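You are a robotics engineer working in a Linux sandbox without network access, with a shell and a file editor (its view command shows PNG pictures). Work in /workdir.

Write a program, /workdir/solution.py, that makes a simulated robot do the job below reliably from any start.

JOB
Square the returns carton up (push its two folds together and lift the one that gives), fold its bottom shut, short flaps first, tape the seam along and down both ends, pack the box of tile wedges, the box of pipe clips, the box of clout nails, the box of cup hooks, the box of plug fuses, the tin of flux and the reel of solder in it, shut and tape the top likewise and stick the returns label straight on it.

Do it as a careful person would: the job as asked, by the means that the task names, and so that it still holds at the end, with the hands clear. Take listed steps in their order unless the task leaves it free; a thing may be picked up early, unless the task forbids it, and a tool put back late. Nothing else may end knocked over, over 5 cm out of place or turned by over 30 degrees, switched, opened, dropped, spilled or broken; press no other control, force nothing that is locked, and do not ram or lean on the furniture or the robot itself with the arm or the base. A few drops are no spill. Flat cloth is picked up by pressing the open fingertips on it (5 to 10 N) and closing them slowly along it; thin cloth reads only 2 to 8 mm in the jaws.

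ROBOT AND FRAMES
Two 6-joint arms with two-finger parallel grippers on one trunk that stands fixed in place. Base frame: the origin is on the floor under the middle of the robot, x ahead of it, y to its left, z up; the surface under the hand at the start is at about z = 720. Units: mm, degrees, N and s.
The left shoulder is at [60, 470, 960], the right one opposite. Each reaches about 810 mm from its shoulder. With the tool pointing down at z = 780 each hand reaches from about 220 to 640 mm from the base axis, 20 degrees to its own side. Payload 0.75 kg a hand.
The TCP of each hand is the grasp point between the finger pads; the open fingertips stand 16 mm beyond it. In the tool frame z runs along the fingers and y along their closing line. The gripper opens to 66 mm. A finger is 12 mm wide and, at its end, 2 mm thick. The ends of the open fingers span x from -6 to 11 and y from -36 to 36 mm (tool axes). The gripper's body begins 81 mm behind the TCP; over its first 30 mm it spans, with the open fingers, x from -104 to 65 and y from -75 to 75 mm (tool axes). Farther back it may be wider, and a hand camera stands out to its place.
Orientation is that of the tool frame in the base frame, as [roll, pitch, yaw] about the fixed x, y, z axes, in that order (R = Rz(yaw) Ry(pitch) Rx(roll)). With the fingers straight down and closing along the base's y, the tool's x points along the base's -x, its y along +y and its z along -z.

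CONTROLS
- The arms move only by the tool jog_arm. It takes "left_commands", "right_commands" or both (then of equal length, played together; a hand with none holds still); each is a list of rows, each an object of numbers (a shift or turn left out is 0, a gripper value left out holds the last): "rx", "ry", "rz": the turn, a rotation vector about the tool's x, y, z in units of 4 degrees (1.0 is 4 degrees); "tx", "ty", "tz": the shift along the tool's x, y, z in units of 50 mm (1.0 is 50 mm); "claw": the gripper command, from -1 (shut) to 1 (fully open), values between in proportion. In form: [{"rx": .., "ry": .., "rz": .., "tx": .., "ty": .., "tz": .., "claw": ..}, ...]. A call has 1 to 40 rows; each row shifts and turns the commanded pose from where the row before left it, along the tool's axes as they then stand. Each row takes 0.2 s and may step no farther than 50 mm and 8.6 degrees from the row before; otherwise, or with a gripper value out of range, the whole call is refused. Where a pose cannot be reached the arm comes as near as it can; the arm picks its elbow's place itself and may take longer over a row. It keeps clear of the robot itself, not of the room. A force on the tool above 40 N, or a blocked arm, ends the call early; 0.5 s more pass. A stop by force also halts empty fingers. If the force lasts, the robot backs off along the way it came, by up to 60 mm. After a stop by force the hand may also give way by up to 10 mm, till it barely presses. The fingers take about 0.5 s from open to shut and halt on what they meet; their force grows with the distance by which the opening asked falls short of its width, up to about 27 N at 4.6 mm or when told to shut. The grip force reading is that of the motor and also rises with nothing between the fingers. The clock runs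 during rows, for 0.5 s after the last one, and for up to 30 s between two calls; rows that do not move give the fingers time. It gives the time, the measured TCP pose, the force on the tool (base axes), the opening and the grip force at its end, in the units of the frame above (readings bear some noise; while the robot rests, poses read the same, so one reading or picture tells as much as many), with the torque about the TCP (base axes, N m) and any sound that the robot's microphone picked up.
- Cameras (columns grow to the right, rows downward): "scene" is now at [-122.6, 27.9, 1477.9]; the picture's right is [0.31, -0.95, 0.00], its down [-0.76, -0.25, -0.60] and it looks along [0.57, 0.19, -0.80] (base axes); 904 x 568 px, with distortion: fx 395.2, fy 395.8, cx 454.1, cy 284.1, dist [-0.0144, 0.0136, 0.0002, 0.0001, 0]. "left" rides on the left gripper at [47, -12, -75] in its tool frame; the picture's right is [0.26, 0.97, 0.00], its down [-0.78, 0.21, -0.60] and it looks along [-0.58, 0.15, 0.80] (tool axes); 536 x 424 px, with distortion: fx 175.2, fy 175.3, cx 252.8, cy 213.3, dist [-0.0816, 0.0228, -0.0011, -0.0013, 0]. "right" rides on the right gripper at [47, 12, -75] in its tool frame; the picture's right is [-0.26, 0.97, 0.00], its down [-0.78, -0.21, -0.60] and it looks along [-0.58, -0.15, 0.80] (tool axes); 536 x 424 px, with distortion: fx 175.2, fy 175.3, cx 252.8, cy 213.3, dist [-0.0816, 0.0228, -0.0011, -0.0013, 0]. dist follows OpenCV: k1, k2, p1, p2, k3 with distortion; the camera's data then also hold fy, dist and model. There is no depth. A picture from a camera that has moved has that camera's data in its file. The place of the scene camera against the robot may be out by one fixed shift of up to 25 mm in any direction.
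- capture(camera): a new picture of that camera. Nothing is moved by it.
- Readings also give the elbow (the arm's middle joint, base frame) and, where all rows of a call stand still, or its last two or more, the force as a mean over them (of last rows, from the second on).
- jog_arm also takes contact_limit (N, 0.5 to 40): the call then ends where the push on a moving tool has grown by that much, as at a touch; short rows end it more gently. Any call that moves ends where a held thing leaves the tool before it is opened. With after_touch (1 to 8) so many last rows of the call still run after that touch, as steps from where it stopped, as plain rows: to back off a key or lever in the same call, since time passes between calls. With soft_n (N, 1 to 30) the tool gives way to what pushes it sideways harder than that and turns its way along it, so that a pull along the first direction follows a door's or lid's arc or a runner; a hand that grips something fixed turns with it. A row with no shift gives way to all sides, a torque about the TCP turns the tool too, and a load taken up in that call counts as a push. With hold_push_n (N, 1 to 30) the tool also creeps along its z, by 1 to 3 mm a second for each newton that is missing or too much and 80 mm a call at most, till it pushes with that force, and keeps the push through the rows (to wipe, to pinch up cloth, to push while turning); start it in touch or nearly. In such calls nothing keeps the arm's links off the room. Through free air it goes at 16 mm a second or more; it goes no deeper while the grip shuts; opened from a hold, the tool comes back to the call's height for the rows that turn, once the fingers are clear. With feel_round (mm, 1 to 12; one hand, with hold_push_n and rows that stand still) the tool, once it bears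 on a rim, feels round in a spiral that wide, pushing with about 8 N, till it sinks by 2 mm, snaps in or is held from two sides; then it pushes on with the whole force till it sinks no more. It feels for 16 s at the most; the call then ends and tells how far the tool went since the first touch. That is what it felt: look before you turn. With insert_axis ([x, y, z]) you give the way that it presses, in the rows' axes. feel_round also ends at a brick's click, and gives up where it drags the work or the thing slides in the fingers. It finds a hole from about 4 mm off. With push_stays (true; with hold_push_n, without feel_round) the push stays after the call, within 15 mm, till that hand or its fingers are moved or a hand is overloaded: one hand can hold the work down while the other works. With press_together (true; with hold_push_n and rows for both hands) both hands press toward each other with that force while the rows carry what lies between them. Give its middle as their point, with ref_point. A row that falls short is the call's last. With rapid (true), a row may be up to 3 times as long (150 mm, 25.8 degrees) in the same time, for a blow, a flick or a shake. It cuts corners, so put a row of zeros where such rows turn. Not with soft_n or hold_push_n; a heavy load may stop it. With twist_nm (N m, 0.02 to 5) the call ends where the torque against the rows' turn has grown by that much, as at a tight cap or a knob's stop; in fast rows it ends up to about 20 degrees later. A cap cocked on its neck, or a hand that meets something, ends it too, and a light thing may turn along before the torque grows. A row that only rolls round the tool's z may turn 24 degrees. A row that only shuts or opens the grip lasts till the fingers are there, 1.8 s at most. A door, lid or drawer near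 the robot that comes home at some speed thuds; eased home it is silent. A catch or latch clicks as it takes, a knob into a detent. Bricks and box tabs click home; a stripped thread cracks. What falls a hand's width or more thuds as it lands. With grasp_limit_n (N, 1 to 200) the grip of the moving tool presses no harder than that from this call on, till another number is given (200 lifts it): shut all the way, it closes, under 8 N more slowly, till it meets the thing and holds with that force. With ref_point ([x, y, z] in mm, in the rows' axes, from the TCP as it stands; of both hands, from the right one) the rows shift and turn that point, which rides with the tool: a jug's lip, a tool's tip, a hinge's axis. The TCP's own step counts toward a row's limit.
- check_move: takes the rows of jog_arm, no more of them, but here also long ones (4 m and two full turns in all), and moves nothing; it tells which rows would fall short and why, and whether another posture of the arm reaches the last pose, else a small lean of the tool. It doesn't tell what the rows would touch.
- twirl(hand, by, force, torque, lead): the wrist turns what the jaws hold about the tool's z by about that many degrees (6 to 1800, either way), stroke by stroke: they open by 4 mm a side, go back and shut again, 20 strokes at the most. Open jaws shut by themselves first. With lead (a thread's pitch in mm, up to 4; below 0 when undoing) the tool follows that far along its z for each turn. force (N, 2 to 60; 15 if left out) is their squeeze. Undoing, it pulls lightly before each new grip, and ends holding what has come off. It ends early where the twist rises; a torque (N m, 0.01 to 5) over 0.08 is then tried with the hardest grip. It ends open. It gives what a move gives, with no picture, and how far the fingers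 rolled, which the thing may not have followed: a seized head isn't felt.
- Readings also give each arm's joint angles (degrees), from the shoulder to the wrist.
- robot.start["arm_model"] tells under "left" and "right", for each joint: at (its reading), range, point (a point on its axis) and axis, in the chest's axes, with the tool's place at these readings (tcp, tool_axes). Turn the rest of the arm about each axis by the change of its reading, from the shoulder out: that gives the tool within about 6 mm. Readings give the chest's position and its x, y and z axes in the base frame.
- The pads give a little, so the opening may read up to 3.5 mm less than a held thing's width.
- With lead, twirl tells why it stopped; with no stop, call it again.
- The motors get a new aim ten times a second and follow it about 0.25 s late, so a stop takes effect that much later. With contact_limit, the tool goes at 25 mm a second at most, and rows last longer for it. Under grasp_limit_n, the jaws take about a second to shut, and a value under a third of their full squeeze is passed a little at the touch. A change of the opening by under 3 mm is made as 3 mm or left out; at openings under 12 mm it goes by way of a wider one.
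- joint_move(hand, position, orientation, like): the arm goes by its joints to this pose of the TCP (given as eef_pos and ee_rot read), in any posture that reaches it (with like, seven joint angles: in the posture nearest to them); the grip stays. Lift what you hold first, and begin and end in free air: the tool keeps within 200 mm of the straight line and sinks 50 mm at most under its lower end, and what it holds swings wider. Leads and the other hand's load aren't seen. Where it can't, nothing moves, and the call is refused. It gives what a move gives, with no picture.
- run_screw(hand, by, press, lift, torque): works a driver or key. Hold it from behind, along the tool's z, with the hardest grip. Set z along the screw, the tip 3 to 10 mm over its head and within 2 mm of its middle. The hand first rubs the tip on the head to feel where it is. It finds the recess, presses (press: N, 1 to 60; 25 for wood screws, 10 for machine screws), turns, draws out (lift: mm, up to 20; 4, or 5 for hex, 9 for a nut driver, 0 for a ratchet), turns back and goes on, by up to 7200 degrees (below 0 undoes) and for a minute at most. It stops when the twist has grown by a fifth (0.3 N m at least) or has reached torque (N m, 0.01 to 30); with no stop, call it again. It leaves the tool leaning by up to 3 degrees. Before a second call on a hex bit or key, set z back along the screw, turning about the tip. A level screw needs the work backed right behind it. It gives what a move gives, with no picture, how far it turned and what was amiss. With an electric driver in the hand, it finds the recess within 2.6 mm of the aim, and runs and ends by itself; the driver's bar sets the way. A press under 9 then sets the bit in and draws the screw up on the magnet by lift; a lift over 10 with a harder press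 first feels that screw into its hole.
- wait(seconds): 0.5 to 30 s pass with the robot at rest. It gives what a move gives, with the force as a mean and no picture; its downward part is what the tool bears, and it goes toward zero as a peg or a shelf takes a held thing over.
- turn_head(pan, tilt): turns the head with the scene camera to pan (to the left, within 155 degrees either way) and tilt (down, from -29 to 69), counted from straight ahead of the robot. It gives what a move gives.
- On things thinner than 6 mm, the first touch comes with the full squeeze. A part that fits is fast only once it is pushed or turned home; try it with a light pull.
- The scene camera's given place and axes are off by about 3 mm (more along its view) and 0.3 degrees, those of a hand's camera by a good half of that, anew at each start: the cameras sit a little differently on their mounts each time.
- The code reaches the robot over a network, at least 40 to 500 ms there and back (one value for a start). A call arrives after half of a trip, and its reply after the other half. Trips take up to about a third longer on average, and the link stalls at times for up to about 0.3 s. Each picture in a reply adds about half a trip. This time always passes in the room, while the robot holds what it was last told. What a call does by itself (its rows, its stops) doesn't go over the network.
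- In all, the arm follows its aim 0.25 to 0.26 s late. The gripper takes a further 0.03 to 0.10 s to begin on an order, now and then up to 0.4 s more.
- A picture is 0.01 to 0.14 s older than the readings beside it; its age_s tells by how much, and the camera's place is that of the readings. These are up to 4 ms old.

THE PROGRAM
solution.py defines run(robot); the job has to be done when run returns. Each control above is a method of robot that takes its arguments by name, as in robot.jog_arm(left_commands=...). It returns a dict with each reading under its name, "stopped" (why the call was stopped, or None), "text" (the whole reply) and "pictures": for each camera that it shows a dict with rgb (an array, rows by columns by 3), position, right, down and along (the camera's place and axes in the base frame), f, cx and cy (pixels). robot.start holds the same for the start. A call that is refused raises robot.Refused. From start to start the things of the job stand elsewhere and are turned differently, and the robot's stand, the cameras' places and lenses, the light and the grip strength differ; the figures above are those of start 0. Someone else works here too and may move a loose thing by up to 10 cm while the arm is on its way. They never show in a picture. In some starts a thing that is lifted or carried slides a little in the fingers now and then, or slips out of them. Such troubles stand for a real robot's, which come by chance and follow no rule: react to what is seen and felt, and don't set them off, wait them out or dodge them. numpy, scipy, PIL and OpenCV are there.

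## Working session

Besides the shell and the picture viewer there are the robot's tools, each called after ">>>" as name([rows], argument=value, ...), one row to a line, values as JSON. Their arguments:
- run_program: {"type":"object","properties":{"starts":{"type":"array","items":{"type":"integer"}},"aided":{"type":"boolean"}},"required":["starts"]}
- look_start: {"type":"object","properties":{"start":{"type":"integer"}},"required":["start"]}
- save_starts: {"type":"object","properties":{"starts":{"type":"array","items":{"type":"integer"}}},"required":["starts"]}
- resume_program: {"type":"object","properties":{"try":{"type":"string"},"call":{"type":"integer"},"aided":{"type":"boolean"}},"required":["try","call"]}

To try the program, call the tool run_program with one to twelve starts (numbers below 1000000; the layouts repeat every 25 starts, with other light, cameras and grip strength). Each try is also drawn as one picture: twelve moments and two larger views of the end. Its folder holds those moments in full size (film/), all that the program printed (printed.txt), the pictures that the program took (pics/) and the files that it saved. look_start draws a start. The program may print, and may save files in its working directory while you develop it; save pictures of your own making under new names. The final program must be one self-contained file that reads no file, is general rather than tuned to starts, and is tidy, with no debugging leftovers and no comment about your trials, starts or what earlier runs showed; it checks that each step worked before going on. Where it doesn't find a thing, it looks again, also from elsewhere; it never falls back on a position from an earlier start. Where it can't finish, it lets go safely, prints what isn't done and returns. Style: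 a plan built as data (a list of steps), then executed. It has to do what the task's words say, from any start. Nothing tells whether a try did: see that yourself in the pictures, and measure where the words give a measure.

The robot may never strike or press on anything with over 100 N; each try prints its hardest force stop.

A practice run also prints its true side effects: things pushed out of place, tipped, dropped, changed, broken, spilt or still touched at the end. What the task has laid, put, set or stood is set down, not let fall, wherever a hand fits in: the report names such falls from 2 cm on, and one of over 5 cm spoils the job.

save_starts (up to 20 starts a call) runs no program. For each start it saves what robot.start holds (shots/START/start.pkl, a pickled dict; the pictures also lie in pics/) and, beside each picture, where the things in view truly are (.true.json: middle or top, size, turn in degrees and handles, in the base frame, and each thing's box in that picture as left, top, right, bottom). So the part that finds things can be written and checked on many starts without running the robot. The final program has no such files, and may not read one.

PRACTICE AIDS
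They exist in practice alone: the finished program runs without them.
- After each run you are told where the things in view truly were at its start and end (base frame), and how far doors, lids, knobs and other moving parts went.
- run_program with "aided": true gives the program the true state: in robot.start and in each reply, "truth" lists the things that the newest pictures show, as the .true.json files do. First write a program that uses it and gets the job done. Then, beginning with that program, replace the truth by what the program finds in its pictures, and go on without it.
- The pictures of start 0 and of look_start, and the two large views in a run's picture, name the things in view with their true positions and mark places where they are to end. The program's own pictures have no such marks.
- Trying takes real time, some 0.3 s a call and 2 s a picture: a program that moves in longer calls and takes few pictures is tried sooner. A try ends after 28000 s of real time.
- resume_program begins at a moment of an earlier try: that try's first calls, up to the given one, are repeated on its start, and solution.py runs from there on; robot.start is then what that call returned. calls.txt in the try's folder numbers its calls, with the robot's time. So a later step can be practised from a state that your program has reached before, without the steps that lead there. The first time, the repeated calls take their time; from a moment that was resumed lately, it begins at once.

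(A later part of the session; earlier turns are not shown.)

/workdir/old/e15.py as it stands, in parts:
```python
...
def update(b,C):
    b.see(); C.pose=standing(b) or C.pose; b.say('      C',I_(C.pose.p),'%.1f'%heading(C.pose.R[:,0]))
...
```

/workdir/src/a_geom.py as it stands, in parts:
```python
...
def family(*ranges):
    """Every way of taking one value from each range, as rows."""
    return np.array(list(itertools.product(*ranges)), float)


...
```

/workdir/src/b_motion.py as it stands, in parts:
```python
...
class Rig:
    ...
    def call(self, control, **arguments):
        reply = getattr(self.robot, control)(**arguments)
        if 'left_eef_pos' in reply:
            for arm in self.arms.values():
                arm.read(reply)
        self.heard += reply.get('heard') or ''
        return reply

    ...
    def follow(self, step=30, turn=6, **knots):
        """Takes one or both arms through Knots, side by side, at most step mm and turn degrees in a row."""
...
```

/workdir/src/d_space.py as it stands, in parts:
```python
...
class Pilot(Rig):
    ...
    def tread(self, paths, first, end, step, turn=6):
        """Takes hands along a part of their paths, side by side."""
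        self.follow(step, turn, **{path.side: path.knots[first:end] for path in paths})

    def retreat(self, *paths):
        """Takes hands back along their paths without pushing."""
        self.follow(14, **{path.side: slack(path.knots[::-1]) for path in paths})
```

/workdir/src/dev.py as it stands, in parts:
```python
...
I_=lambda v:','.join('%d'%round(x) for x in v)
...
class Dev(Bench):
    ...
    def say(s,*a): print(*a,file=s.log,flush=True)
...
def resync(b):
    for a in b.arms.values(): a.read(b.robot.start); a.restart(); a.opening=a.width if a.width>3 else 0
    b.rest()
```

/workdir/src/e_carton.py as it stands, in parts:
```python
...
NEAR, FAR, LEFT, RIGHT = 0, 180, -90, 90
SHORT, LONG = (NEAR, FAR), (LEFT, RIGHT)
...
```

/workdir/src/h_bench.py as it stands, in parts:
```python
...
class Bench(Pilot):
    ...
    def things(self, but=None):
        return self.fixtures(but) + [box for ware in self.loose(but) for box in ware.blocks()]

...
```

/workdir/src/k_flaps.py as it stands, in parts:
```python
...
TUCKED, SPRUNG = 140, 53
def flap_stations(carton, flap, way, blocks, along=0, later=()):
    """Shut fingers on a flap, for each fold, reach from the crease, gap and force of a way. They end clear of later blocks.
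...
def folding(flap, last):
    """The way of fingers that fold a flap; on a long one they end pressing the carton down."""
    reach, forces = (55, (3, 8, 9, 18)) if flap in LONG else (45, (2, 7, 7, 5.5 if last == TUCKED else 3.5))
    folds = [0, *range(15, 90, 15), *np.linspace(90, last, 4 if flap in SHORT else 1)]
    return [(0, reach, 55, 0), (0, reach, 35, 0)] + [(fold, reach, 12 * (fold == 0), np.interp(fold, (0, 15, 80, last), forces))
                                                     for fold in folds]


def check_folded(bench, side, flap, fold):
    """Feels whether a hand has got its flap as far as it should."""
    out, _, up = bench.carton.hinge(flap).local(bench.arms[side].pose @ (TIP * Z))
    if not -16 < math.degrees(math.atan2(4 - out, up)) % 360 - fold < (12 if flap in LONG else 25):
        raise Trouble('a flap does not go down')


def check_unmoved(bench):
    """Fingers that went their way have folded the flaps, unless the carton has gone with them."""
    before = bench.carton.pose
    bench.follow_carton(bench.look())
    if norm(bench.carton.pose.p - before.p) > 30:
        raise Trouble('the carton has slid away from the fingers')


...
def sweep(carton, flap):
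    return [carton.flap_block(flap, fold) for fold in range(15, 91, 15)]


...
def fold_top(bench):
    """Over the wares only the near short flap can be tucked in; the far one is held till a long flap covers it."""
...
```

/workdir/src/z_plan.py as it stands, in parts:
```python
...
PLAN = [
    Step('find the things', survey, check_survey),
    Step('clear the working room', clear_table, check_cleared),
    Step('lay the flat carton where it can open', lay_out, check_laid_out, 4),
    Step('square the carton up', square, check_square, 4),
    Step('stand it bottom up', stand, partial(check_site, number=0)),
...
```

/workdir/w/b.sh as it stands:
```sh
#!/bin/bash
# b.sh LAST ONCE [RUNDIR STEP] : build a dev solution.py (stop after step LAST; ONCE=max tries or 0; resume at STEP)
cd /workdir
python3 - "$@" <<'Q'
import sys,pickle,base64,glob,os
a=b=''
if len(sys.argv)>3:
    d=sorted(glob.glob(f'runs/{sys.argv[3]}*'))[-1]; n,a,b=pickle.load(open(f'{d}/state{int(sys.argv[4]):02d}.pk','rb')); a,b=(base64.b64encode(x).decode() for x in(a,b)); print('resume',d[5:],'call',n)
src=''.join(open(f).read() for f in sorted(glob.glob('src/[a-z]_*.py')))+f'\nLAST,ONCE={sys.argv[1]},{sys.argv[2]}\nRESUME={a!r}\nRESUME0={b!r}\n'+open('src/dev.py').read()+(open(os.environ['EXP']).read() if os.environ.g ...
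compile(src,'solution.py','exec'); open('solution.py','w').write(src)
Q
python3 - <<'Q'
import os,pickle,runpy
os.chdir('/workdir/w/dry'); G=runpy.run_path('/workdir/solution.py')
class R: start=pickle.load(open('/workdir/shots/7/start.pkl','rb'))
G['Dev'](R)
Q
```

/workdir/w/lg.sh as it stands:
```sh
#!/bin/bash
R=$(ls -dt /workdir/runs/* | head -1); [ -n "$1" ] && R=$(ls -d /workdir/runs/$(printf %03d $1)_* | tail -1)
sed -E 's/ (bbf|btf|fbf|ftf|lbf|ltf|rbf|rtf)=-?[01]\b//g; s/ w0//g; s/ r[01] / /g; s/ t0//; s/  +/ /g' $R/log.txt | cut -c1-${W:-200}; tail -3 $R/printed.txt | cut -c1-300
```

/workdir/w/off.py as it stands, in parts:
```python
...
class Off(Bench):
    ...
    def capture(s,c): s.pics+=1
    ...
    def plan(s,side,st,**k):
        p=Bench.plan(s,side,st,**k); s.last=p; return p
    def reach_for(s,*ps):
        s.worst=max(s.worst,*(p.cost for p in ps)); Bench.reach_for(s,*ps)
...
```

View /workdir/w/m.jpg

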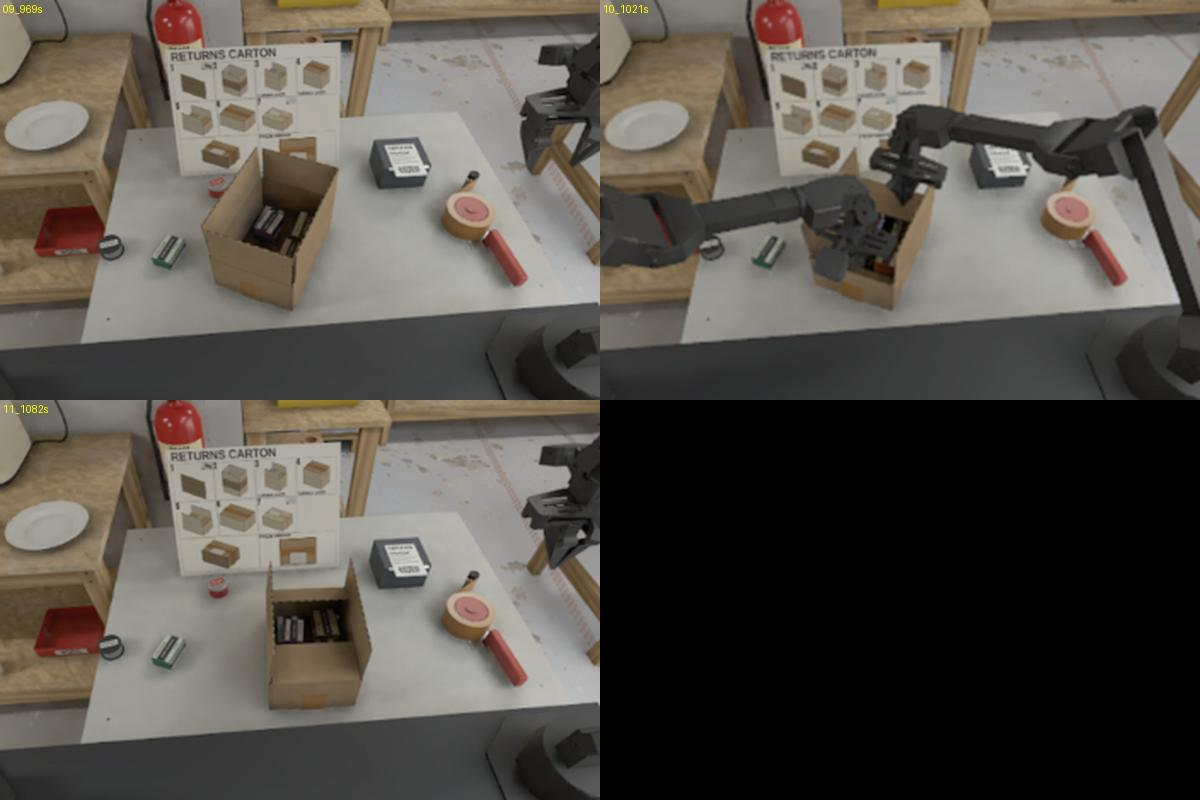

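```bash
cd /workdir; cat w/t10.py; cat w/z.py; sed -n 1,245p src/h_bench.py
```

```text
import sys; sys.argv=sys.argv[:1]
exec(open('/workdir/w/off.py').read().rsplit("if __name__",1)[0])
fam=family(range(-20, 61, 10), range(-60, 61, 10), range(0,360,90))
class O(Off):
    def reach_for(s,*ps):
        for p in ps: print('  ',p.side,'%.2f %.1f'%(p.cost,p.room),'roll',fam[p.picks[0]][2],' '.join(','.join('%d'%v for v in fam[i][:2]) for i in p.picks),'elbow',[int(k.q[2]-UPPER_BEND) for k in p.knots[2::3]],'q5',[int(k.q[4]) for k in p.knots[2::3]])
        Bench.reach_for(s,*ps)
for pose,top in [((389,-82,165),BOTTOM_UP),((415,-80,165),BOTTOM_UP),((412,-55,152),UPRIGHT),((425,-60,156),UPRIGHT)]:
    b=O(Fake); b.calls=b.rows=b.pics=0; b.noise=0; b.rng=np.random.default_rng(0); b.guards=[]; b.carton=Carton(on_table(*pose),top); print(pose)
    try: (fold_bottom if top==BOTTOM_UP else fold_top)(b)
    except Trouble as e: print(e)
# z.py RUN cols px width point|gun pats... : upright zoomed views -> w/m.jpg
exec(open('/workdir/w/lib.py').read())
def zoom(v,P,width,px,g=0.7):
    d=unit(P-v.pose.p); r=unit(np.cross(d,Z)); dn=np.cross(d,r); a=np.linspace(-width/2,width/2,px)[:,None]
    im=sample(v.rgb,v.project(grid(P,a*r,a*dn)),cv2.INTER_CUBIC)[:,:,::-1]; im=(255*(im/255.)**g).astype(np.uint8).copy()
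    cv2.putText(im,f'{v.n}{v.camera[0]}',(3,14),0,0.5,(0,255,255),1); return im
if __name__=='__main__':
    run,cols,px,width,pt=int(sys.argv[1]),int(sys.argv[2]),int(sys.argv[3]),float(sys.argv[4]),sys.argv[5]; rig=fakerig(); ims=[]
    for pat in sys.argv[6:]:
        for v in getviews(rig,run,'%03d_*'%int(pat) if pat.isdigit() else pat):
            if pt.startswith('gun'):
                P=rig.right.true_pose(v.joints['right'])@tips_at((60,0,-22),rot_y(-32)@DOWN).inverse()@(225,-24,0)
            elif pt in SIDES: P=rig.arms[pt].true_pose(v.joints[pt])@(0,0,16)
            else: P=vec(*map(float,pt.split(',')))
            ims.append(zoom(v,P,width,px))
    tile(ims,cols)


# ---------------------------------------------------------------- the things on the table

class Thing:
    """A thing on the table: its looks, the boxes that it fills, the hand on its side and where to search for it."""

    def __init__(self, name, parts, boxes, side, area, yaws):
        self.name, self.parts, self.boxes, self.side, self.area, self.yaws = name, parts, boxes, side, area, yaws
        self.middle = np.concatenate([part.points for part in parts]).mean(0)
        self.pose, self.setting = None, parts

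    def blocks(self, pose=None):
        return [block(pose or self.pose, low, high) for low, high in self.boxes]


class Ware(Thing):
    """One of the things to pack. Its pose lies under its middle, with x along its length."""

    def __init__(self, name, size, looks, paint):
        self.size, self.round, self.slot = vec(*size), looks is not box_parts, None
        half = self.size / 2 * (0.9 if self.round else 1)
        super().__init__(name, looks(size, paint), [((-half[0], -half[1], 0), (half[0], half[1], size[2]))], 'left',
                         ((170, -340), (780, 520)), range(0, 180, 15))
        self.grip, self.opening = max(size[2] - 20, 9), min(size[1] + 16, OPEN)
        self.setting = amid_table(self.parts)


WARES = [('box of tile wedges', (75, 50, 36), box_parts, 'yellow'), ('box of pipe clips', (75, 48, 34), box_parts, 'blue'),
         ('box of clout nails', (70, 45, 32), box_parts, 'orange'), ('box of cup hooks', (70, 45, 28), box_parts, 'green'),
         ('box of plug fuses', (60, 40, 22), box_parts, 'purple'), ('tin of flux', (52, 52, 34), tin_parts, 'red'),
         ('reel of solder', (52, 52, 28), reel_parts, 'dark')]
REST = vec(0, -20, 112, 0, 88, 0)
HAND_CAMERA = vec(47, 0, -75)
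POOR = 0.12


class Bench(Pilot):
    """The robot and what it has seen on its table."""

    def __init__(self, robot):
        super().__init__(robot)
        self.wares = [Ware(*row) for row in WARES]
        self.gun = Thing('tape gun', GUN_PARTS, [((-60, -12, 0), (80, 12, 45)), ((76, -30, 0), (188, 80, 56)),
                                                 ((180, -48, 0), (249, 10, 56))],
                         'right', ((140, -700), (640, -160)), range(-48, 49, 6))
        self.label = Thing('returns label', LABEL_PARTS, [((-57, -60, 0), (84, 60, LABEL_LIFT + 1))],
                           'right', ((400, -620), (820, -60)), range(-54, 55, 6))
        self.carton = self.reserved = self.gun_home = None
        self.low, self.high = vec(175, -900), vec(700, 900)
        self.guards = [block(WORLD, (175, -900, TABLE), (900, 900, 815)), block(WORLD, (690, -600, TABLE), (900, 600, 1020))]

    def loose(self, but=None):
        """The wares that lie on the table."""
        return [ware for ware in self.wares if ware.pose and ware.slot is None and ware is not but]

    def fixtures(self, but=None):
        known = [thing for thing in (self.gun, self.label) if thing.pose and thing is not but]
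        return self.guards + [box for thing in known for box in thing.blocks()]

    def things(self, but=None):
        return self.fixtures(but) + [box for ware in self.loose(but) for box in ware.blocks()]

    def obstacles(self, but=None):
        return self.things(but) + ([self.carton.hull()] if self.carton else [])

    def reach_for(self, *paths):
        for path in paths:
            self.approach(path, self.obstacles())

    def rest(self, *sides):
        for side in sides or SIDES:
            self.travel(side, REST, self.obstacles())
            if not self.arms[side].exact and not self.arms[side].load.weight:
                self.pin(side)

    def capture(self, camera):
        return View(self, camera, self.call('capture', camera=camera)['pictures'][camera])

    def look(self):
        """A picture of the table with the arms out of the way."""
        self.rest()
        return self.capture('scene')

    def peek(self, side, point, toward=None):
        """A picture of a point from a hand camera near it, if need be from a given side of it."""
        poses = []
        for bearing, slope in family(range(0, 360, 30), (35, 55, 80)):
            back = rot_z(bearing) @ rot_y(-slope) @ X
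            if toward is None or back @ toward > 0.45:
                turns = [frame(-back, x=X + 0.01) @ rot_z(roll) @ rot_y(45) for roll in range(0, 360, 30)]
                poses += [Pose(point + 230 * back - R @ HAND_CAMERA, R) for R in turns]
        self.reach_for(self.plan(side, [Station(stack(poses), OPEN, NO_PUSH, self.obstacles() + [TOP])], want=30))
        return self.capture(side)

    def look_round(self):
        """Pictures of the whole table from the head and from the hands."""
        views = [self.look()]
        for x, y in ((250, 300), (250, 120), (520, 300), (540, 60), (540, -160), (280, -300)):
            side = 'left' if y > 0 else 'right'
            try:
                views.append(self.peek(side, vec(x, y, TABLE)))
            except OutOfReach:
                continue
            self.rest(side)
        return views

    def sight(self, thing, views, pose=None, slack=6, size=110):
        """How a thing suits the best of some pictures, near a pose or else near where it was last seen."""
        pose = pose or thing.pose
        return fit(lambda: thing.parts, best_views(views, pose @ thing.middle, 4), pose, slack=slack, size=size)

    def find(self, thing, views):
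        """Searches some pictures for a thing. Tells whether it showed."""
        thing.pose = None
        taken, fits = self.obstacles()[len(self.guards):], []
        for pose in search(thing.parts, views, *thing.area, thing.yaws, 20):
            if gap_to_blocks(Balls((pose @ thing.middle)[None], np.zeros(1)), taken) > 12:
                pose = self.sight(thing, views, pose, slack=12, size=70).pose
                patches, _ = patches_for(thing.setting, best_views(views, pose.p, 9), pose, 0, 70)
                fits.append(verdict(patches, thing.setting, pose))
        fits = [f for f in fits if f.seen > 0.3 and f.quality > POOR]
        if fits:
            thing.pose = self.sight(thing, views, max(fits, key=lambda f: f.quality).pose, slack=4).pose
        return bool(fits)

    def find_again(self, thing, view):
        if not self.find(thing, [view]) and not self.find(thing, self.look_round()):
            raise Trouble(f'the {thing.name} is nowhere to be seen')

    def review(self, *things):
        """Looks whether the carton and some things, or else all loose wares, are still where they were."""
        view = self.look()
        self.follow_carton(view)
        for thing in things or self.loose():
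            seen = thing.pose and self.sight(thing, [view])
            if seen and (seen.seen < 0.6 or self.behind_carton(view, thing)):
                continue
            if not seen or seen.quality < POOR:
                self.find_again(thing, view)
            elif norm(seen.pose.p - thing.pose.p) > 6:
                thing.pose = seen.pose
        return view

    def behind_carton(self, view, thing):
        ends = corners(thing.blocks()[0])
        line = ends + np.linspace(0, 0.35, 30)[:, None, None] * (view.pose.p - ends)
        return gap_to_blocks(Balls(line.reshape(-1, 3), np.zeros(1)), [self.carton.hull()]) < 0

    def check_from_hand(self, thing, side):
        """Refits a thing's pose from the hand that hovers at it; one that has gone is forgotten."""
        seen = self.sight(thing, [self.capture(side)], size=150)
        if seen.quality < 0 or norm(seen.pose.p - thing.pose.p) > 25:
            thing.pose = None
            raise Trouble(f'the {thing.name} is not where it was')
        thing.pose = seen.pose

    def sight_carton(self, view, pose=None, shaped=False):
        """How the carton suits a picture. With shaped, the long flaps' folds are fitted too."""
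        carton = self.carton
        if isinstance(carton, Tube):
            return fit(tube_parts, [view], pose or carton.pose, (carton.angle,), size=260)
        shape = [carton.folds[flap] for flap in LONG] if shaped else ()
        return fit(lambda *folds: carton_parts(carton.top, {**carton.folds, **dict(zip(LONG, folds))}), [view],
                   pose or carton.pose, shape, size=260)

    def follow_carton(self, view, shaped=False):
        """Updates the carton from a picture; it may have been shifted."""
        carton = self.carton
        seen = self.sight_carton(view, shaped=shaped)
        if seen.quality < 0.72:
            tries = [self.sight_carton(view, carton.pose @ slid(*shift, 0), shaped) for shift in family((-60, 60), (-60, 60))]
            seen = max([seen, *tries], key=lambda f: f.weight)
        if seen.quality < 0.6:
            raise Trouble('the carton does not look as it should')
        carton.pose = seen.pose
        if isinstance(carton, Tube):
            carton.angle = max(abs(seen.shape[0]), 2)
        else:
            carton.folds.update(zip(LONG, np.clip(seen.shape, 0, 90)))


# ---------------------------------------------------------------- getting ready

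SURVEY = np.array([[25, -10, 145, 70, 45, 15], [-5, -15, 150, 100, 30, -110], [55, 25, 120, 75, -65, -45],
                   [30, -10, 130, 160, 35, 40], [35, 40, 55, 165, -85, 150], [20, 0, 100, 50, 55, 140],
                   [70, 10, 125, -80, 80, 120], [65, 10, 130, -80, 40, 0], [70, 20, 115, -60, 95, -40],
                   [40, 15, 60, -5, 95, 10], [10, 45, 70, 85, 90, -30], [5, -5, 110, -50, 35, -60]], float)


def survey(bench):
    """Calibrates arms and cameras on pictures from many postures, and finds every thing in them."""
    bench.call('turn_head', pan=-5, tilt=52)
    views = [bench.look()]
    for side in SIDES:
        for q in SURVEY:
            bench.travel(side, q, bench.obstacles())
            views.append(bench.capture(side))
        bench.rest(side)
    if calibrate(bench, views, find_matches(views)) < 500:
        raise Trouble('the pictures have too little in common')
    for camera in ('scene', *SIDES):
        bench.whites[camera] = table_colour([view for view in views if view.camera == camera])
    views[0] = bench.look()
    bench.carton = Tube(search(tube_parts(2), views[:1], (220, -240), (560, 160), range(-40, 41, 5), 1)[0], 2)
    bench.follow_carton(views[0])
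    for thing in (bench.label, bench.gun, *bench.wares):
        if not bench.find(thing, [view for view in views if view.camera != other(thing.side)]):
            bench.find_again(thing, views[0])
    level(bench, views)
    take_stock(bench)


def take_stock(bench):
    """Notes how far the table is known to reach, where the leaflet may stand behind it, and the gun's place."""
    spread = np.concatenate([corners(box) for box in bench.obstacles()[len(bench.guards):]])[:, :2]
    bench.low, bench.high = spread.min(0), spread.max(0)
    farthest = max(thing.pose.p[0] for thing in (bench.label, *bench.wares))
    bench.guards = [block(WORLD, (max(farthest + 55, 670), -600, TABLE), (1000, 600, 1020))]
    bench.gun_home = bench.gun.pose


def level(bench, views):
    """Corrects the heights of arms and cameras, so that the wares are seen to stand on the table."""
    close = [view for view in views if view.camera == 'left']
    lift = np.median([fit(lambda up, parts=ware.parts: [part._replace(points=part.points + up * Z) for part in parts],
                          best_views(close, ware.pose @ ware.middle, 7), ware.pose, (0,), slack=6, size=110).shape[0]
                      for ware in bench.wares])
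    for shift in (bench.left.base, bench.right.base, bench.head_shift):
        shift[2] -= np.clip(lift, -8, 8)
    for view in views:
        view.place()
    for thing in (bench.label, bench.gun, *bench.wares):
        thing.pose = bench.sight(thing, [view for view in views if view.camera != other(thing.side)], slack=4).pose


def check_survey(bench):
    bench.review(bench.label, bench.gun, *bench.wares)


def work_sites(bench):
    """Where the carton stands to have its bottom shut, to be packed and to have its top shut."""
    x = bench.low[0] + 125
    packing = on_table(max(x, 345), np.interp(x, (345, 420), (-25, 20)), np.interp(x, (345, 420), (160, 150)))
    return on_table(max(x, 380), -80, 165), packing, on_table(max(x, 412), -55, 152)
```

```bash
cd /workdir; cat > x/a.py <<'E'

def fold_long_flaps(bench, way_out):
    carton, paths = bench.carton, []
    fam=family(range(-20, 61, 10), range(-60, 61, 10), range(0,360,90))
    for side, flap, later in (('left', LEFT, sweep(carton, RIGHT)), ('right', RIGHT, ())):
        if side == 'right':
            bench.follow(10, right=way_out)
        carton.folds.update(dict.fromkeys(SHORT, 90))
        paths.append(bench.plan(side, flap_stations(carton, flap, folding(flap, 90), bench.things(), 0, later), turn=15))
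        p=paths[-1]; bench.say(p.cost,p.room,[I_(fam[i]) for i in p.picks]); bench.say([I_(k.q) for k in p.knots])
        bench.reach_for(paths[-1])
        if side=='left': bench.tread(paths[-1:], 1, None, 6)
        else:
            for i in range(1,len(p.knots)):
                bench.tread(paths[-1:], i, i+1, 6); bench.say('   torque',bench.last['right_torque'],'left F',bench.last['left_contact_force'], 'q',I_(bench.right.q))
                if i>1: bench.capture('scene'); bench.capture('left'); bench.capture('right')
        check_folded(bench, side, flap, 90)
        carton.folds[flap] = SPRUNG
    bench.call('wait', seconds=25)
    bench.retreat(*paths)
    check_unmoved(bench)
def pre(b):
    resync(b); fold_top(b)
PLAN[16]=PLAN[16]._replace(act=pre)
E
EXP=x/a.py w/b.sh 20 1 075 16
```

```text
resume 075_start7 call 301
```

>>> resume_program(try="075_start7", call=301, aided=true)

```text
start 7: the program ran to its end; ended at 1060 s after 60 calls; force stops 1, the hardest at 48 N; side effects: none; picture: runs/077_start7/film.png
truly, at the start (base frame, mm): returns carton middle [390.0, -75.0, 722.0], turned -90.0 degrees; box of tile wedges middle [391.0, 173.0, 738.0], turned -16.0 degrees; returns carton inside top [345.0, -75.0, 808.0], turned -90.0 degrees; box of pipe clips middle [247.0, 144.0, 737.0], turned -10.0 degrees; box of clout nails middle [556.0, 247.0, 736.0], turned 45.0 degrees; box of cup hooks middle [244.0, 295.0, 734.0], turned -54.0 degrees; box of plug fuses middle [572.0, -89.0, 731.0], turned -177.0 degrees; tin of flux middle [621.0, 72.0, 737.0], turned -66.0 degrees; reel of solder middle [452.0, 312.0, 734.0], turned -78.0 degrees; returns label middle [615.0, -395.0, 795.0], turned -90.0 degrees; returns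 carton front bottom flap middle [296.0, -75.0, 722.0], turned to 0.0 degrees (shut 90.0, open 0.0); returns carton left bottom flap middle [300.0, -40.0, 729.0], turned to 0.0 degrees (shut 90.0, open 0.0); returns carton left wall middle [390.0, -40.0, 729.0], turned to 2.0 degrees (shut 90.0, open 0.0); returns carton back bottom flap middle [296.0, -245.0, 732.0], turned to 0.0 degrees (shut 90.0, open 0.0); returns carton back wall middle [390.0, -245.0, 732.0], turned to 178.0 degrees (shut 90.0, open 0.0); returns carton left top flap middle [480.0, -40.0, 729.0], turned to 0.0 degrees (shut 90.0, open 0.0)
truly, at the end (base frame, mm): returns carton middle [395.0, -40.0, 772.0], turned -2.0 degrees; box of tile wedges middle [464.0, -175.0, 745.0], turned -178.0 degrees; box of pipe clips middle [452.0, -88.0, 744.0], turned -2.0 degrees; box of clout nails middle [385.0, -165.0, 741.0], turned 1.0 degrees; box of cup hooks middle [425.0, 173.0, 734.0], turned -21.0 degrees; box of plug fuses middle [429.0, -99.0, 772.0], turned 172.0 degrees; tin of flux middle [621.0, 72.0, 737.0], turned -66.0 degrees; reel of solder middle [452.0, 312.0, 734.0], turned -78.0 degrees; returns label middle [615.0, -395.0, 795.0], turned -90.0 degrees; returns carton back top flap middle [393.0, -215.0, 866.0], turned to -0.9 degrees (shut 90.0, open 0.0); red tape gun middle [425.0, -523.0, 749.0], turned 5.0 degrees; returns carton back wall middle [393.0, -214.0, 772.0], turned to 91.2 degrees (shut 90.0, open 0.0); returns carton left top flap middle [315.0, -124.0, 822.0], turned to 85.8 degrees (shut 90.0, open 0.0); returns carton right top flap middle [477.0, -130.0, 840.0], turned to 61.3 degrees (shut 90.0, open 0.0)
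truly, parts that move: returns carton front bottom flap turns from 90 (shut) to 0 (open) degrees: 0 at the start, 0 to 90.1 on the way, 90 at the end; returns carton left bottom flap turns from 90 (shut) to 0 (open) degrees: 0 at the start, 0 to 89.9 on the way, 89.7 at the end; returns carton left wall turns from 90 (shut) to 0 (open) degrees: 2 at the start, 2 to 88.8 on the way, 88.8 at the end; returns carton back bottom flap turns from 90 (shut) to 0 (open) degrees: 0 at the start, 0 to 90 on the way, 90 at the end; returns carton back wall turns from 90 (shut) to 0 (open) degrees: 178 at the start, 91.2 to 178 on the way, 91.2 at the end; returns carton left top flap turns from 90 (shut) to 0 (open) degrees: 0 at the start, 0 to 141.6 on the way, 85.8 at the end; returns carton back top flap turns from 90 (shut) to 0 (open) degrees: 0.8 at the start, -1.5 to 2.7 on the way, -0.9 at the end; returns carton front top flap turns from 90 (shut) to 0 (open) degrees: -4 at the start, -4 to 8.2 on the way, 6.8 at the end
fold the top shut: stopped in row 3 (right hand): the force on the tool passed its limit at 48 N (the readings are from after the stop); the commanded pose is now the measured one
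FAILED at 16
```

```bash
cd /workdir; w/lg.sh 77 | grep -v 'travel\|feel_t\|back_out\|grip [LR]' | tail -50; ls runs/077*/
```

```text
 carton 406,-52,154 -> 352,-15,161 q0.87
311 slide L 478,68,800 e 1,0,0 F 0,-1,0 w66 R 347,-178,798 e 0,0,1 F 1,1,2 w66
 [314s] C 453,21,772 y-28 t90 bw=91
 carton 412,-55,152 -> 413,-55,152 q0.88
319 fold_short_flaps L 343,-15,820 e -2,3,-5 F 0,-1,5 R 462,-124,837 e 0,3,0 F 2,3,4
320 fold_short_flaps L 343,-14,819 e -2,4,-7 F -4,7,5
321 fold_short_flaps L 332,-10,801 e -2,2,-2 F 6,-8,1 R 463,-122,836 e -1,-1,2 F 3,2,4
323 fold_top L 254,32,880 e 0,1,0 F 3,-5,-1
1.1249159212372586 6.791658627374019 ['0,-10,180', '0,-10,180', '-10,-20,180', '-10,-20,180', '-10,-20,180', '0,-20,180', '10,-20,180', '20,-20,180', '30,-20,180']
['43,44,54,0,70,-71', '45,46,51,0,71,-69', '52,45,55,-16,65,-55', '54,49,49,-16,68,-54', '55,51,45,-16,70,-53', '53,47,53,-7,60,-58', '51,45,59,5,51,-66', '47,45,64,20,45,-79', '44,46,67,37,42,-96']
325 fold_long_flaps L 444,-15,835 e 1,10,-5 r2 F -7,12,26
326 fold_long_flaps R 455,-156,940 e -3,-1,-3 F 4,2,-1
1.1088352194865072 2.170608711463146 ['-20,-10,270', '-10,-10,270', '0,-20,270', '0,-30,270', '10,-30,270', '20,-30,270', '30,-20,270', '30,-20,270', '30,-20,270']
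['43,30,82,6,89,68', '43,26,86,10,79,67', '39,26,88,22,74,59', '37,34,78,31,81,57', '36,30,86,37,70,52', '35,28,94,45,58,45', '38,24,103,50,39,36', '38,26,102,52,38,35', '38,28,102,53,37,33']
328 fold_long_flaps R 348,-161,895 e -2,-1,2 F 4,4,-1
 torque [-0.06, 0.05, 0.01] left F [-5.8, 10.0, 25.6] q 43,26,86,10,79,67
329 fold_long_flaps R 353,-138,896 e -1,2,3 F 4,3,-1
 torque [-0.1, 0.04, 0.03] left F [-5.8, 9.6, 26.6] q 39,26,88,23,74,59
 [330s] C 407,-23,772 y-7 t90 bw=91 fbf=90 ftf=7 ltf=86 rtf=62
 [331l]
 [332r]
333 fold_long_flaps R 362,-107,895 e -1,7,4 F -3,-3,0
 torque [-0.06, -0.15, -0.06] left F [-5.3, 10.2, 26.7] q 38,34,77,31,81,56
 [334s] C 407,-23,772 y-7 t90 fbf=90 ftf=7 ltf=86 rtf=62 rw=89
 [335l]
 [336r]
337 fold_long_flaps R 364,-99,887 e -3,5,1 F 4,4,-1
 torque [-0.07, 0.06, 0.03] left F [-6.2, 9.8, 26.9] q 37,30,85,37,69,52
 [338s] C 407,-23,772 y-7 t90 fbf=90 ftf=7 ltf=86 lw=89 rtf=62 rw=89
 [339l]
 [340r]
341 fold_long_flaps R 370,-92,881 e -1,4,3 F 4,2,4
 torque [-0.49, 0.09, 0.29] left F [-4.7, 8.6, 27.0] q 36,28,93,45,58,45
 [342s] C 407,-23,772 y-7 t90 fbf=90 ftf=7 ltf=86 lw=89 rtf=62 rw=89
 [343l]
 [344r]
345 fold_long_flaps R 387,-87,894 e 8,5,27 r3 F 5,2,27
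 torque [-2.8, 0.92, 0.42] left F [-4.6, 8.1, 25.2] q 38,21,102,50,39,38
 [346s] C 407,-24,772 y-7 t90 btf=3 fbf=90 ftf=7 ltf=86 rbf=90 rtf=62 rw=89
 [347l]
 [348r]
 TROUBLE stopped in row 3 (right hand): the force on the tool passed its limit at 48 N (the readings are from after the stop); the commanded pose is now the me
349 fold_long_flaps R 391,-87,895 e 0,0,0 F 2,0,6
!! fold the top shut: stopped in row 3 (right hand): the force on the tool passed its limit at 48 N (the readings are from after the stop); the commanded pose is now the measured one
 TROUBLE an arm fell short at row 15 (row 15: the arm would meet the other arm; short by 4.0 mm and 3.0 degrees)
 TROUBLE an arm fell short at row 5 (row 5: the arm would meet the other arm; short by 6.0 mm and 3.0 degrees)
 TROUBLE an arm fell short at row 25 (row 25: the arm would meet the other arm; short by 5.0 mm and 0.0 degrees)
!! FAILED at 16
fold the top shut: stopped in row 3 (right hand): the force on the tool passed its limit at 48 N (the readings are from after the stop); the commanded pose is now the measured one
FAILED at 16
c306_scene.pkl
c314_scene.pkl
c330_scene.pkl
c331_left.pkl
c332_right.pkl
c334_scene.pkl
c335_left.pkl
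c336_right.pkl
c338_scene.pkl
c339_left.pkl
c340_right.pkl
c342_scene.pkl
c343_left.pkl
c344_right.pkl
c346_scene.pkl
c347_left.pkl
c348_right.pkl
calls.txt
film
film.png
log.txt
pics
printed.txt
solution.py
state16.pk
```

```bash
cd /workdir; python3 w/z.py 77 3 400 420 400,-80,830 314 330 334 338 342 346; grep -a "front top\|back top" runs/075*/printed.txt | head; w/lg.sh 75 | grep -v 'travel\|feel_t\|back_out\|grip [LR]' | tail -22
```

```text
(800, 1200, 3)
298 slide L 475,68,800 e -2,1,0 F 0,0,1 w66 R 348,-177,802 e 2,1,4 F 1,1,0 w66
 [301s] C 445,26,772 y-27 t90 bw=91
 carton 412,-55,152 -> 406,-52,154 q0.87
== 16 fold the top shut n=301 t=909 cpu=13
 [302s] C 445,26,772 y-27 t90 bw=91
 carton 406,-52,154 -> 405,-52,154 q0.86
307 fold_short_flaps L 332,-14,821 e -3,3,-5 F 1,0,6 R 455,-120,838 e -1,2,1 F -3,-1,4
308 fold_short_flaps L 331,-12,821 e -4,5,-5 r2 F -2,6,6
309 fold_short_flaps L 320,-10,798 e -4,2,-5 F 6,-7,0 R 458,-119,836 e -1,-2,2 F 3,2,3
311 fold_top L 241,29,882 e -1,1,2 F 2,-3,-1
313 fold_long_flaps L 440,-14,842 e 6,8,2 F 2,2,25
314 fold_long_flaps R 458,-136,879 e -1,0,1 F 5,4,-1
 TROUBLE stopped in row 27 (right hand): the force on the tool passed its limit at 43 N (the readings are from after the stop); the commanded pose is now the m
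316 fold_long_flaps R 386,-77,886 e 0,0,0 F 0,-1,4
!! fold the top shut: stopped in row 27 (right hand): the force on the tool passed its limit at 43 N (the readings are from after the stop); the commanded pose is now the measured one
 [322s] C 396,-18,773 y-17 t90 btf=-12 bw=91 rtf=86
 carton 405,-52,154 -> 366,-106,161 q0.80
!! fold the top shut: the left hand finds no room at [308. -54. 831.]
!! FAILED at 16
fold the top shut: stopped in row 27 (right hand): the force on the tool passed its limit at 43 N (the readings are from after the stop); the commanded pose is now the measured one
fold the top shut: the left hand finds no room at [308. -54. 831.]
FAILED at 16
```

View /workdir/w/m.jpg

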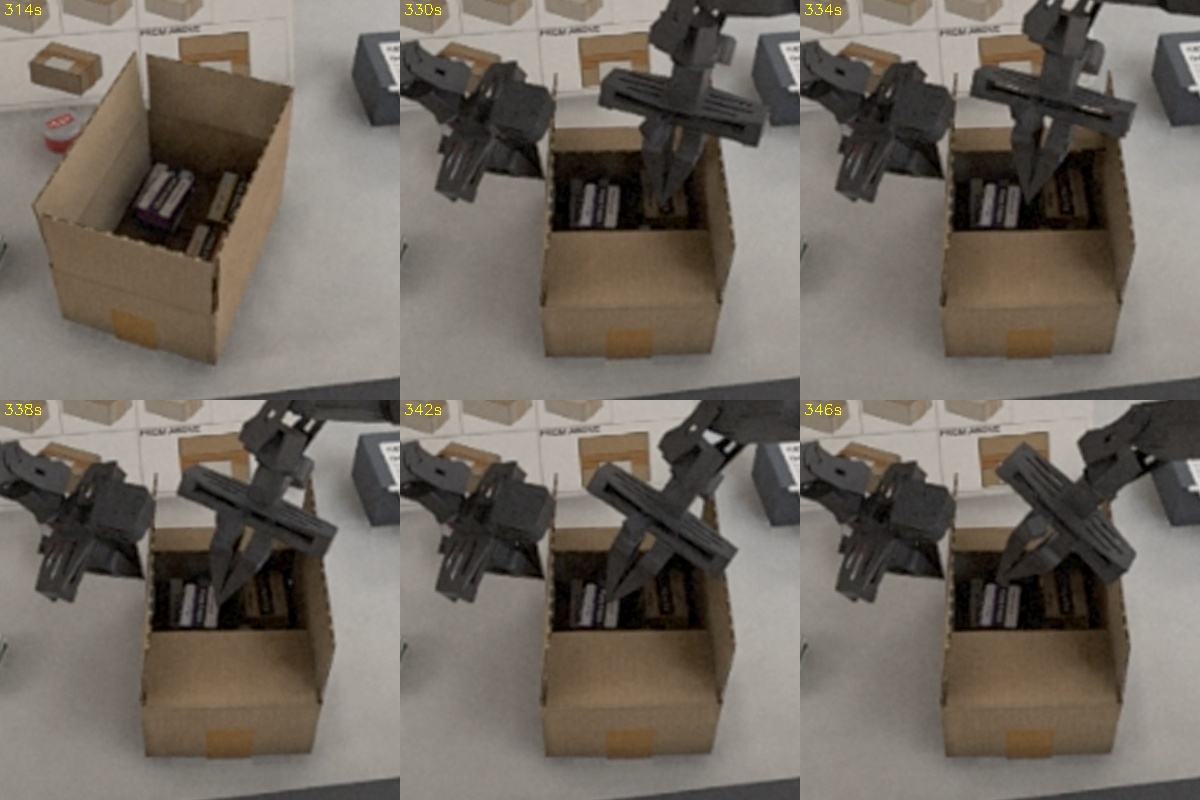

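```bash
cd /workdir; w/lg.sh 77 | tail -22 | cut -c1-170; sed -n '/^def slots\|^SLOTS\|^def pack\|^def free_slot/,/^def check_packed/p' src/i_wares.py
```

```text
 [346s] C 407,-24,772 y-7 t90 btf=3 fbf=90 ftf=7 ltf=86 rbf=90 rtf=62 rw=89
 [347l]
 [348r]
 TROUBLE stopped in row 3 (right hand): the force on the tool passed its limit at 48 N (the readings are from after the stop); the commanded pose is now the me
349 fold_long_flaps R 391,-87,895 e 0,0,0 F 2,0,6
!! fold the top shut: stopped in row 3 (right hand): the force on the tool passed its limit at 48 N (the readings are from after the stop); the commanded pose is now the 
350 back_out R 344,-172,901 e 3,3,8 r3 F -3,-2,0
 TROUBLE an arm fell short at row 15 (row 15: the arm would meet the other arm; short by 4.0 mm and 3.0 degrees)
351 back_out L 460,-11,924 e 0,0,0 F -4,6,0 SHORT row 15short by 4.0 mm and 3.0 degrees)
352 back_out R 346,-173,900 e 4,2,7 r3 F -2,-2,0
 TROUBLE an arm fell short at row 5 (row 5: the arm would meet the other arm; short by 6.0 mm and 3.0 degrees)
353 back_out L 464,-10,925 e 0,0,0 F 0,2,2 SHORT row 5 short by 6.0 mm and 3.0 degrees)
354 back_out R 346,-173,900 e 4,2,7 r3 F -3,-2,-1
 TROUBLE an arm fell short at row 25 (row 25: the arm would meet the other arm; short by 5.0 mm and 0.0 degrees)
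355 back_out L 465,1,931 e 0,0,0 F -5,6,0 SHORT row 25short by 5.0 mm and 0.0 degrees)
!! FAILED at 16
356 back_out R 345,-173,900 e 4,3,7 r3 F -1,-2,1
357 back_out L 497,73,931 e 9,1,38 r5 F 6,-6,1
358 travel L 302,480,1050 e -6,6,-4 r5 F 2,0,0
360 travel R 314,-475,1055 e 2,-1,1 r2 F 3,-1,2
fold the top shut: stopped in row 3 (right hand): the force on the tool passed its limit at 48 N (the readings are from after the stop); the commanded pose is now the mea
FAILED at 16
def free_slots(bench, ware):
    """Where a ware may go: two rows of two boxes, pushed to the far end, and on them the small box and the round things.

    That leaves the near end free for bending its flap in."""
    number, before = bench.wares.index(ware), [w for w in bench.wares if w.slot]
    rows = [row for row in (1, -1) if number not in (1, 3, 6) or not bench.wares[number - 1].slot
            or bench.wares[number - 1].slot.y * row < 0]
    if number < 4:
        return [Slot(*((-45, -55), (32, 9))[number // 2], 38 * row, FLOOR) for row in rows]
    below = {row: [w.size[2] for w in before[:4] if w.slot.y * row > 0] or [34, 32] for row in rows}
    if number == 4:
        return [Slot(-40, -55, 32 * row, FLOOR + below[row][0]) for row in rows]
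    return [Slot(0, 0, 32 * row, FLOOR + below[row][-1] + 2) for row in rows]


class Choices:
    """Stations with their cost for one hand, by the hand's lean."""

    def __init__(self, bench, side, stations):
        self.side, self.stations = side, stations
        self.rates = bench.rate(side, stations).reshape(len(LEANS), -1)
        self.best = self.rates.min(1)

    def at(self, lean):
        return picked(self.stations, [lean * self.rates.shape[1] + self.rates[lean].argmin()])

    def to(self, give):
        """The best grasp that serves both these stations and others."""
        lean = (self.best + give.best).argmin()
        return Grasp(self.best[lean] + give.best[lean], self.side, self.at(lean), give.at(lean))


class Packing:
    """The ways of putting a ware into the carton from places on the table."""

    def __init__(self, bench, ware, carton):
        self.bench, self.ware, self.blocks = bench, ware, bench.things(ware) + [carton.body(FLAP)]
        self.gives = [(slot, Choices(bench, side, slot_stations(ware, carton, slot)))
                      for side in SIDES for slot in free_slots(bench, ware)]

    def takes(self, pose):
        return {side: Choices(self.bench, side, table_stations(self.ware, pose, self.blocks)) for side in SIDES}

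    def best(self, pose):
        """The best grasp from a pose, and its slot."""
        takes = self.takes(pose)
        return min(((takes[give.side].to(give), slot) for slot, give in self.gives), key=lambda pair: pair[0].cost)


def parking_places(bench, ware, side, room):
    """Poses on the known table that are clear of some room and of other things, the handiest first."""
    spots = family(*(np.arange(a + 28, b - 27, 18) for a, b in zip(bench.low, bench.high)), (TABLE + 18,))
    out = np.linalg.norm(spots[:, :2] - SHOULDER[side][:2], axis=1)
    spots, out = spots[out < 700], out[out < 700]
    poses, outline = [], family((-1, 0, 1), (-1, 1), (0,)) * (ware.size / 2 - 10)
    for turn in (0,) if ware.round else (0, 30, -30, 60, -60, 90):
        R = np.array([rot_z(heading(spot - SHOULDER[side]) + turn) for spot in spots])
        balls = Balls(spots[:, None] + outline @ R.swapaxes(1, 2), np.full(len(outline), 10.0))
        gap = gap_to_blocks(balls, [*bench.obstacles(ware), block(WORLD, (0, -900, 0), (200, 900, 900))])
        inside = (distance.cdist(balls.centres.reshape(-1, 3), room.centres) < room.radii + 12).any(1)
        free = (gap > 24) & ~inside.reshape(len(spots), -1).any(1)
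        worth = np.abs(out - 420) / 3 - np.minimum(gap, 40) + abs(turn) / 3 - spots[:, 1] * SIGN[side] / 8
        poses += [(w, Pose(spot - 18 * Z, axes)) for w, spot, axes in zip(worth[free], spots[free], R[free])]
    return [pose for _, pose in sorted(poses, key=lambda pair: pair[0])]


def park(bench, ware, packing, room):
    """Moves a ware out of some room, to a place from which it can be packed. Tells whether there was a way."""
    blocks, found = bench.obstacles(ware), []
    for side in SIDES:
        take = Choices(bench, side, table_stations(ware, ware.pose, blocks))
        if take.best.min() == math.inf:
            continue
        places = parking_places(bench, ware, side, room)
        for pose in places[:20] + places[20::max(1, len(places) // 40)]:
            grasp = take.to(Choices(bench, side, table_stations(ware, pose, blocks)))
            cost = grasp.cost < math.inf and grasp.cost + packing.best(pose)[0].cost
            if cost and cost < math.inf:
                found.append((cost + 0.05 * len(found), grasp, pose))
            if len(found) >= 6:
                break
        if found:
            _, grasp, pose = min(found, key=lambda row: row[0])
            convey(bench, ware, grasp, pose)
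            bench.review()
            return True
    return False


def drag(bench, ware, room):
    """Draws a ware that is too far off to be gripped nearer, with the fingertips pressed on it. Tells whether it could."""
    plans, radius = [], norm(ware.size[:2]) / 2 - 5
    for side in SIDES:
        out = norm((ware.pose.p - SHOULDER[side])[:2])
        for bearing, length in family(range(0, 360, 15), range(30, 151, 20)):
            shift = length * rot_z(bearing)[:, 0]
            left_over = norm((ware.pose.p + shift - SHOULDER[side])[:2])
            lane = ware.pose @ (0, 0, 18) + np.linspace(0.2, 1, 9)[:, None] * shift
            lane = Balls(lane, np.full(len(lane), radius))
            if 560 < out < 760 and left_over < out - 25 and gap_to_blocks(lane, bench.fixtures() + [bench.carton.hull()]) > 0:
                blockers = [w for w in bench.loose(ware) if lies_in(lane, w)]
                cost = max(left_over, 580) + length / 5 + 150 * len(blockers) + 40 * lies_in(room, ware, ware.pose.shifted(shift))
                plans.append((cost, side, shift, lane, blockers))
    for _, side, shift, lane, blockers in sorted(plans, key=lambda row: row[0])[:12]:
        R = np.array([rot_z(heading(SHOULDER[side] - ware.pose.p) + yaw) @ rot_y(lean) @ PLUMB @ rot_z(roll)
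                      for yaw, lean, roll in family(range(-30, 31, 15), range(10, 61, 10), (0, 90, 270))])
        spot, press = ware.pose @ (0, 0, ware.size[2]) - 8 * unit(shift), 2 * unit(shift) - 5 * Z
        way = [(50 * Z, NO_PUSH), (15 * Z, NO_PUSH), (3 * Z, -5 * Z), (3 * Z + shift / 2, press), (3 * Z + shift, press),
               (15 * Z + shift, NO_PUSH), (50 * Z + shift, NO_PUSH)]
        blocks = bench.obstacles(ware)
        try:
            path = bench.plan(side, [Station(tips_at(spot + d, R), SHUT, push, blocks) for d, push in way])
        except OutOfReach:
            continue
        if blockers:
            return clear(bench, joined(room, lane), blockers)
        bench.rest(other(side))
        bench.reach_for(path)
        bench.follow(7, **{side: path.knots[1:]})
        ware.pose = ware.pose.shifted(shift)
        bench.review()
        return True
    return False


def clear(bench, room, wares):
    """Moves some wares to places outside some room. Tells whether it moved any."""
    upright = isinstance(bench.carton, Carton) and bench.carton.top == UPRIGHT
    site = bench.carton if upright else Carton(work_sites(bench)[1], UPRIGHT)
    room = joined(room, bench.reserved)
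    for means in (lambda w: park(bench, w, Packing(bench, w, site), room), lambda w: drag(bench, w, room)):
        if any(means(ware) for ware in wares):
            return True
    return False


def make_room(bench, room, also=lambda ware: False):
    """Clears some room of wares, and moves those that a further test names."""
    for _ in range(16):
        wares = [ware for ware in bench.loose() if lies_in(room, ware) or also(ware)]
        if not wares:
            return
        if not clear(bench, room, wares):
            break
    if any(lies_in(room, ware) for ware in wares):
        raise Trouble('a ware cannot be moved out of the way')


def with_room(bench, planner):
    """The paths that a planner finds among given blocks. Wares that leave it none are moved first."""
    try:
        return planner(bench.things())
    except OutOfReach:
        make_room(bench, room_of(bench, *planner(bench.fixtures())))
        return planner(bench.things())


def convey(bench, ware, grasp, place):
    """Picks a ware up and sets it down in a Slot or at a pose on the table."""
    side, arm, before = grasp.side, bench.arms[grasp.side], ware.pose
    release = len(grasp.give) - isinstance(place, Slot)
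    bench.rest(other(side))
    bench.reach_for(bench.plan(side, grasp.take))
    bench.check_from_hand(ware, side)
    if ware.round:
        ware.pose = Pose(ware.pose.p, before.R)
    change = ware.pose @ before.inverse()
    down = bench.plan(side, [s._replace(poses=change @ s.poses, avoid=()) for s in grasp.take], stay=True).knots
    bench.follow(12, **{side: down})
    bench.grip(**{side: SHUT})
    if not -9 < arm.width - ware.size[1] < 4:
        raise Trouble(f'the grip has missed the {ware.name}')
    outline = ware.pose @ (family((-1, 0, 1), (-1, 1), (0, 2)) * (ware.size / 2 - 10) + 10 * Z)
    arm.load = Load(np.column_stack([arm.goal.local(outline), np.full(len(outline), 12)]), 1.5, TIP * Z, TIP * Z, None)
    arm.held, ware.pose = Held(ware, arm.goal, ware.pose, arm.width), None
    bench.follow(12, **{side: slack(down[-2::-1])})
    knots = slack(bench.plan(side, grasp.give, load=NO_LOAD).knots)
    bench.travel(side, knots[0].q, bench.obstacles())
    bench.follow(10, **{side: knots[1:release]})
    miss = arm.pose.p - arm.goal.p
    if arm.width < ware.size[1] - 9 or norm(miss) > 16:
        raise Trouble(f'the {ware.name} has not got to its place')
    ware.slot, ware.pose = (place, arm.held.home) if isinstance(place, Slot) else (None, place)
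    arm.load, arm.held = NO_LOAD, None
    bench.grip(**{side: ware.size[1] + 8})
    bench.follow(14, **{side: knots[release:] + knots[2::-1]})


def pack(bench, number):
    ware = bench.wares[number]
    if ware.slot:
        return
    bench.review(*(w for w in bench.wares if w.slot is None))
    for _ in range(5):
        packing = Packing(bench, ware, bench.carton)
        grasp, slot = packing.best(ware.pose)
        if grasp.cost < 6:
            break
        if park(bench, ware, packing, bench.reserved) or grasp.cost == math.inf and free_up(bench, ware):
            continue
        break
    if grasp.cost == math.inf:
        raise Trouble(f'no hand can bring the {ware.name} into the carton')
    convey(bench, ware, grasp, slot)


def free_up(bench, ware):
    """Makes a ware easier to take, by moving its neighbours away or else drawing it nearer. Tells whether it could."""
    for side in SIDES:
        try:
            path = bench.plan(side, table_stations(ware, ware.pose, bench.fixtures() + [bench.carton.hull()]), beside=[None])
        except OutOfReach:
            continue
        room = room_of(bench, path)
        if clear(bench, room, [w for w in bench.loose(ware) if lies_in(room, w)]):
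            return True
    return drag(bench, ware, bench.reserved)


def check_packed(bench, number):
```

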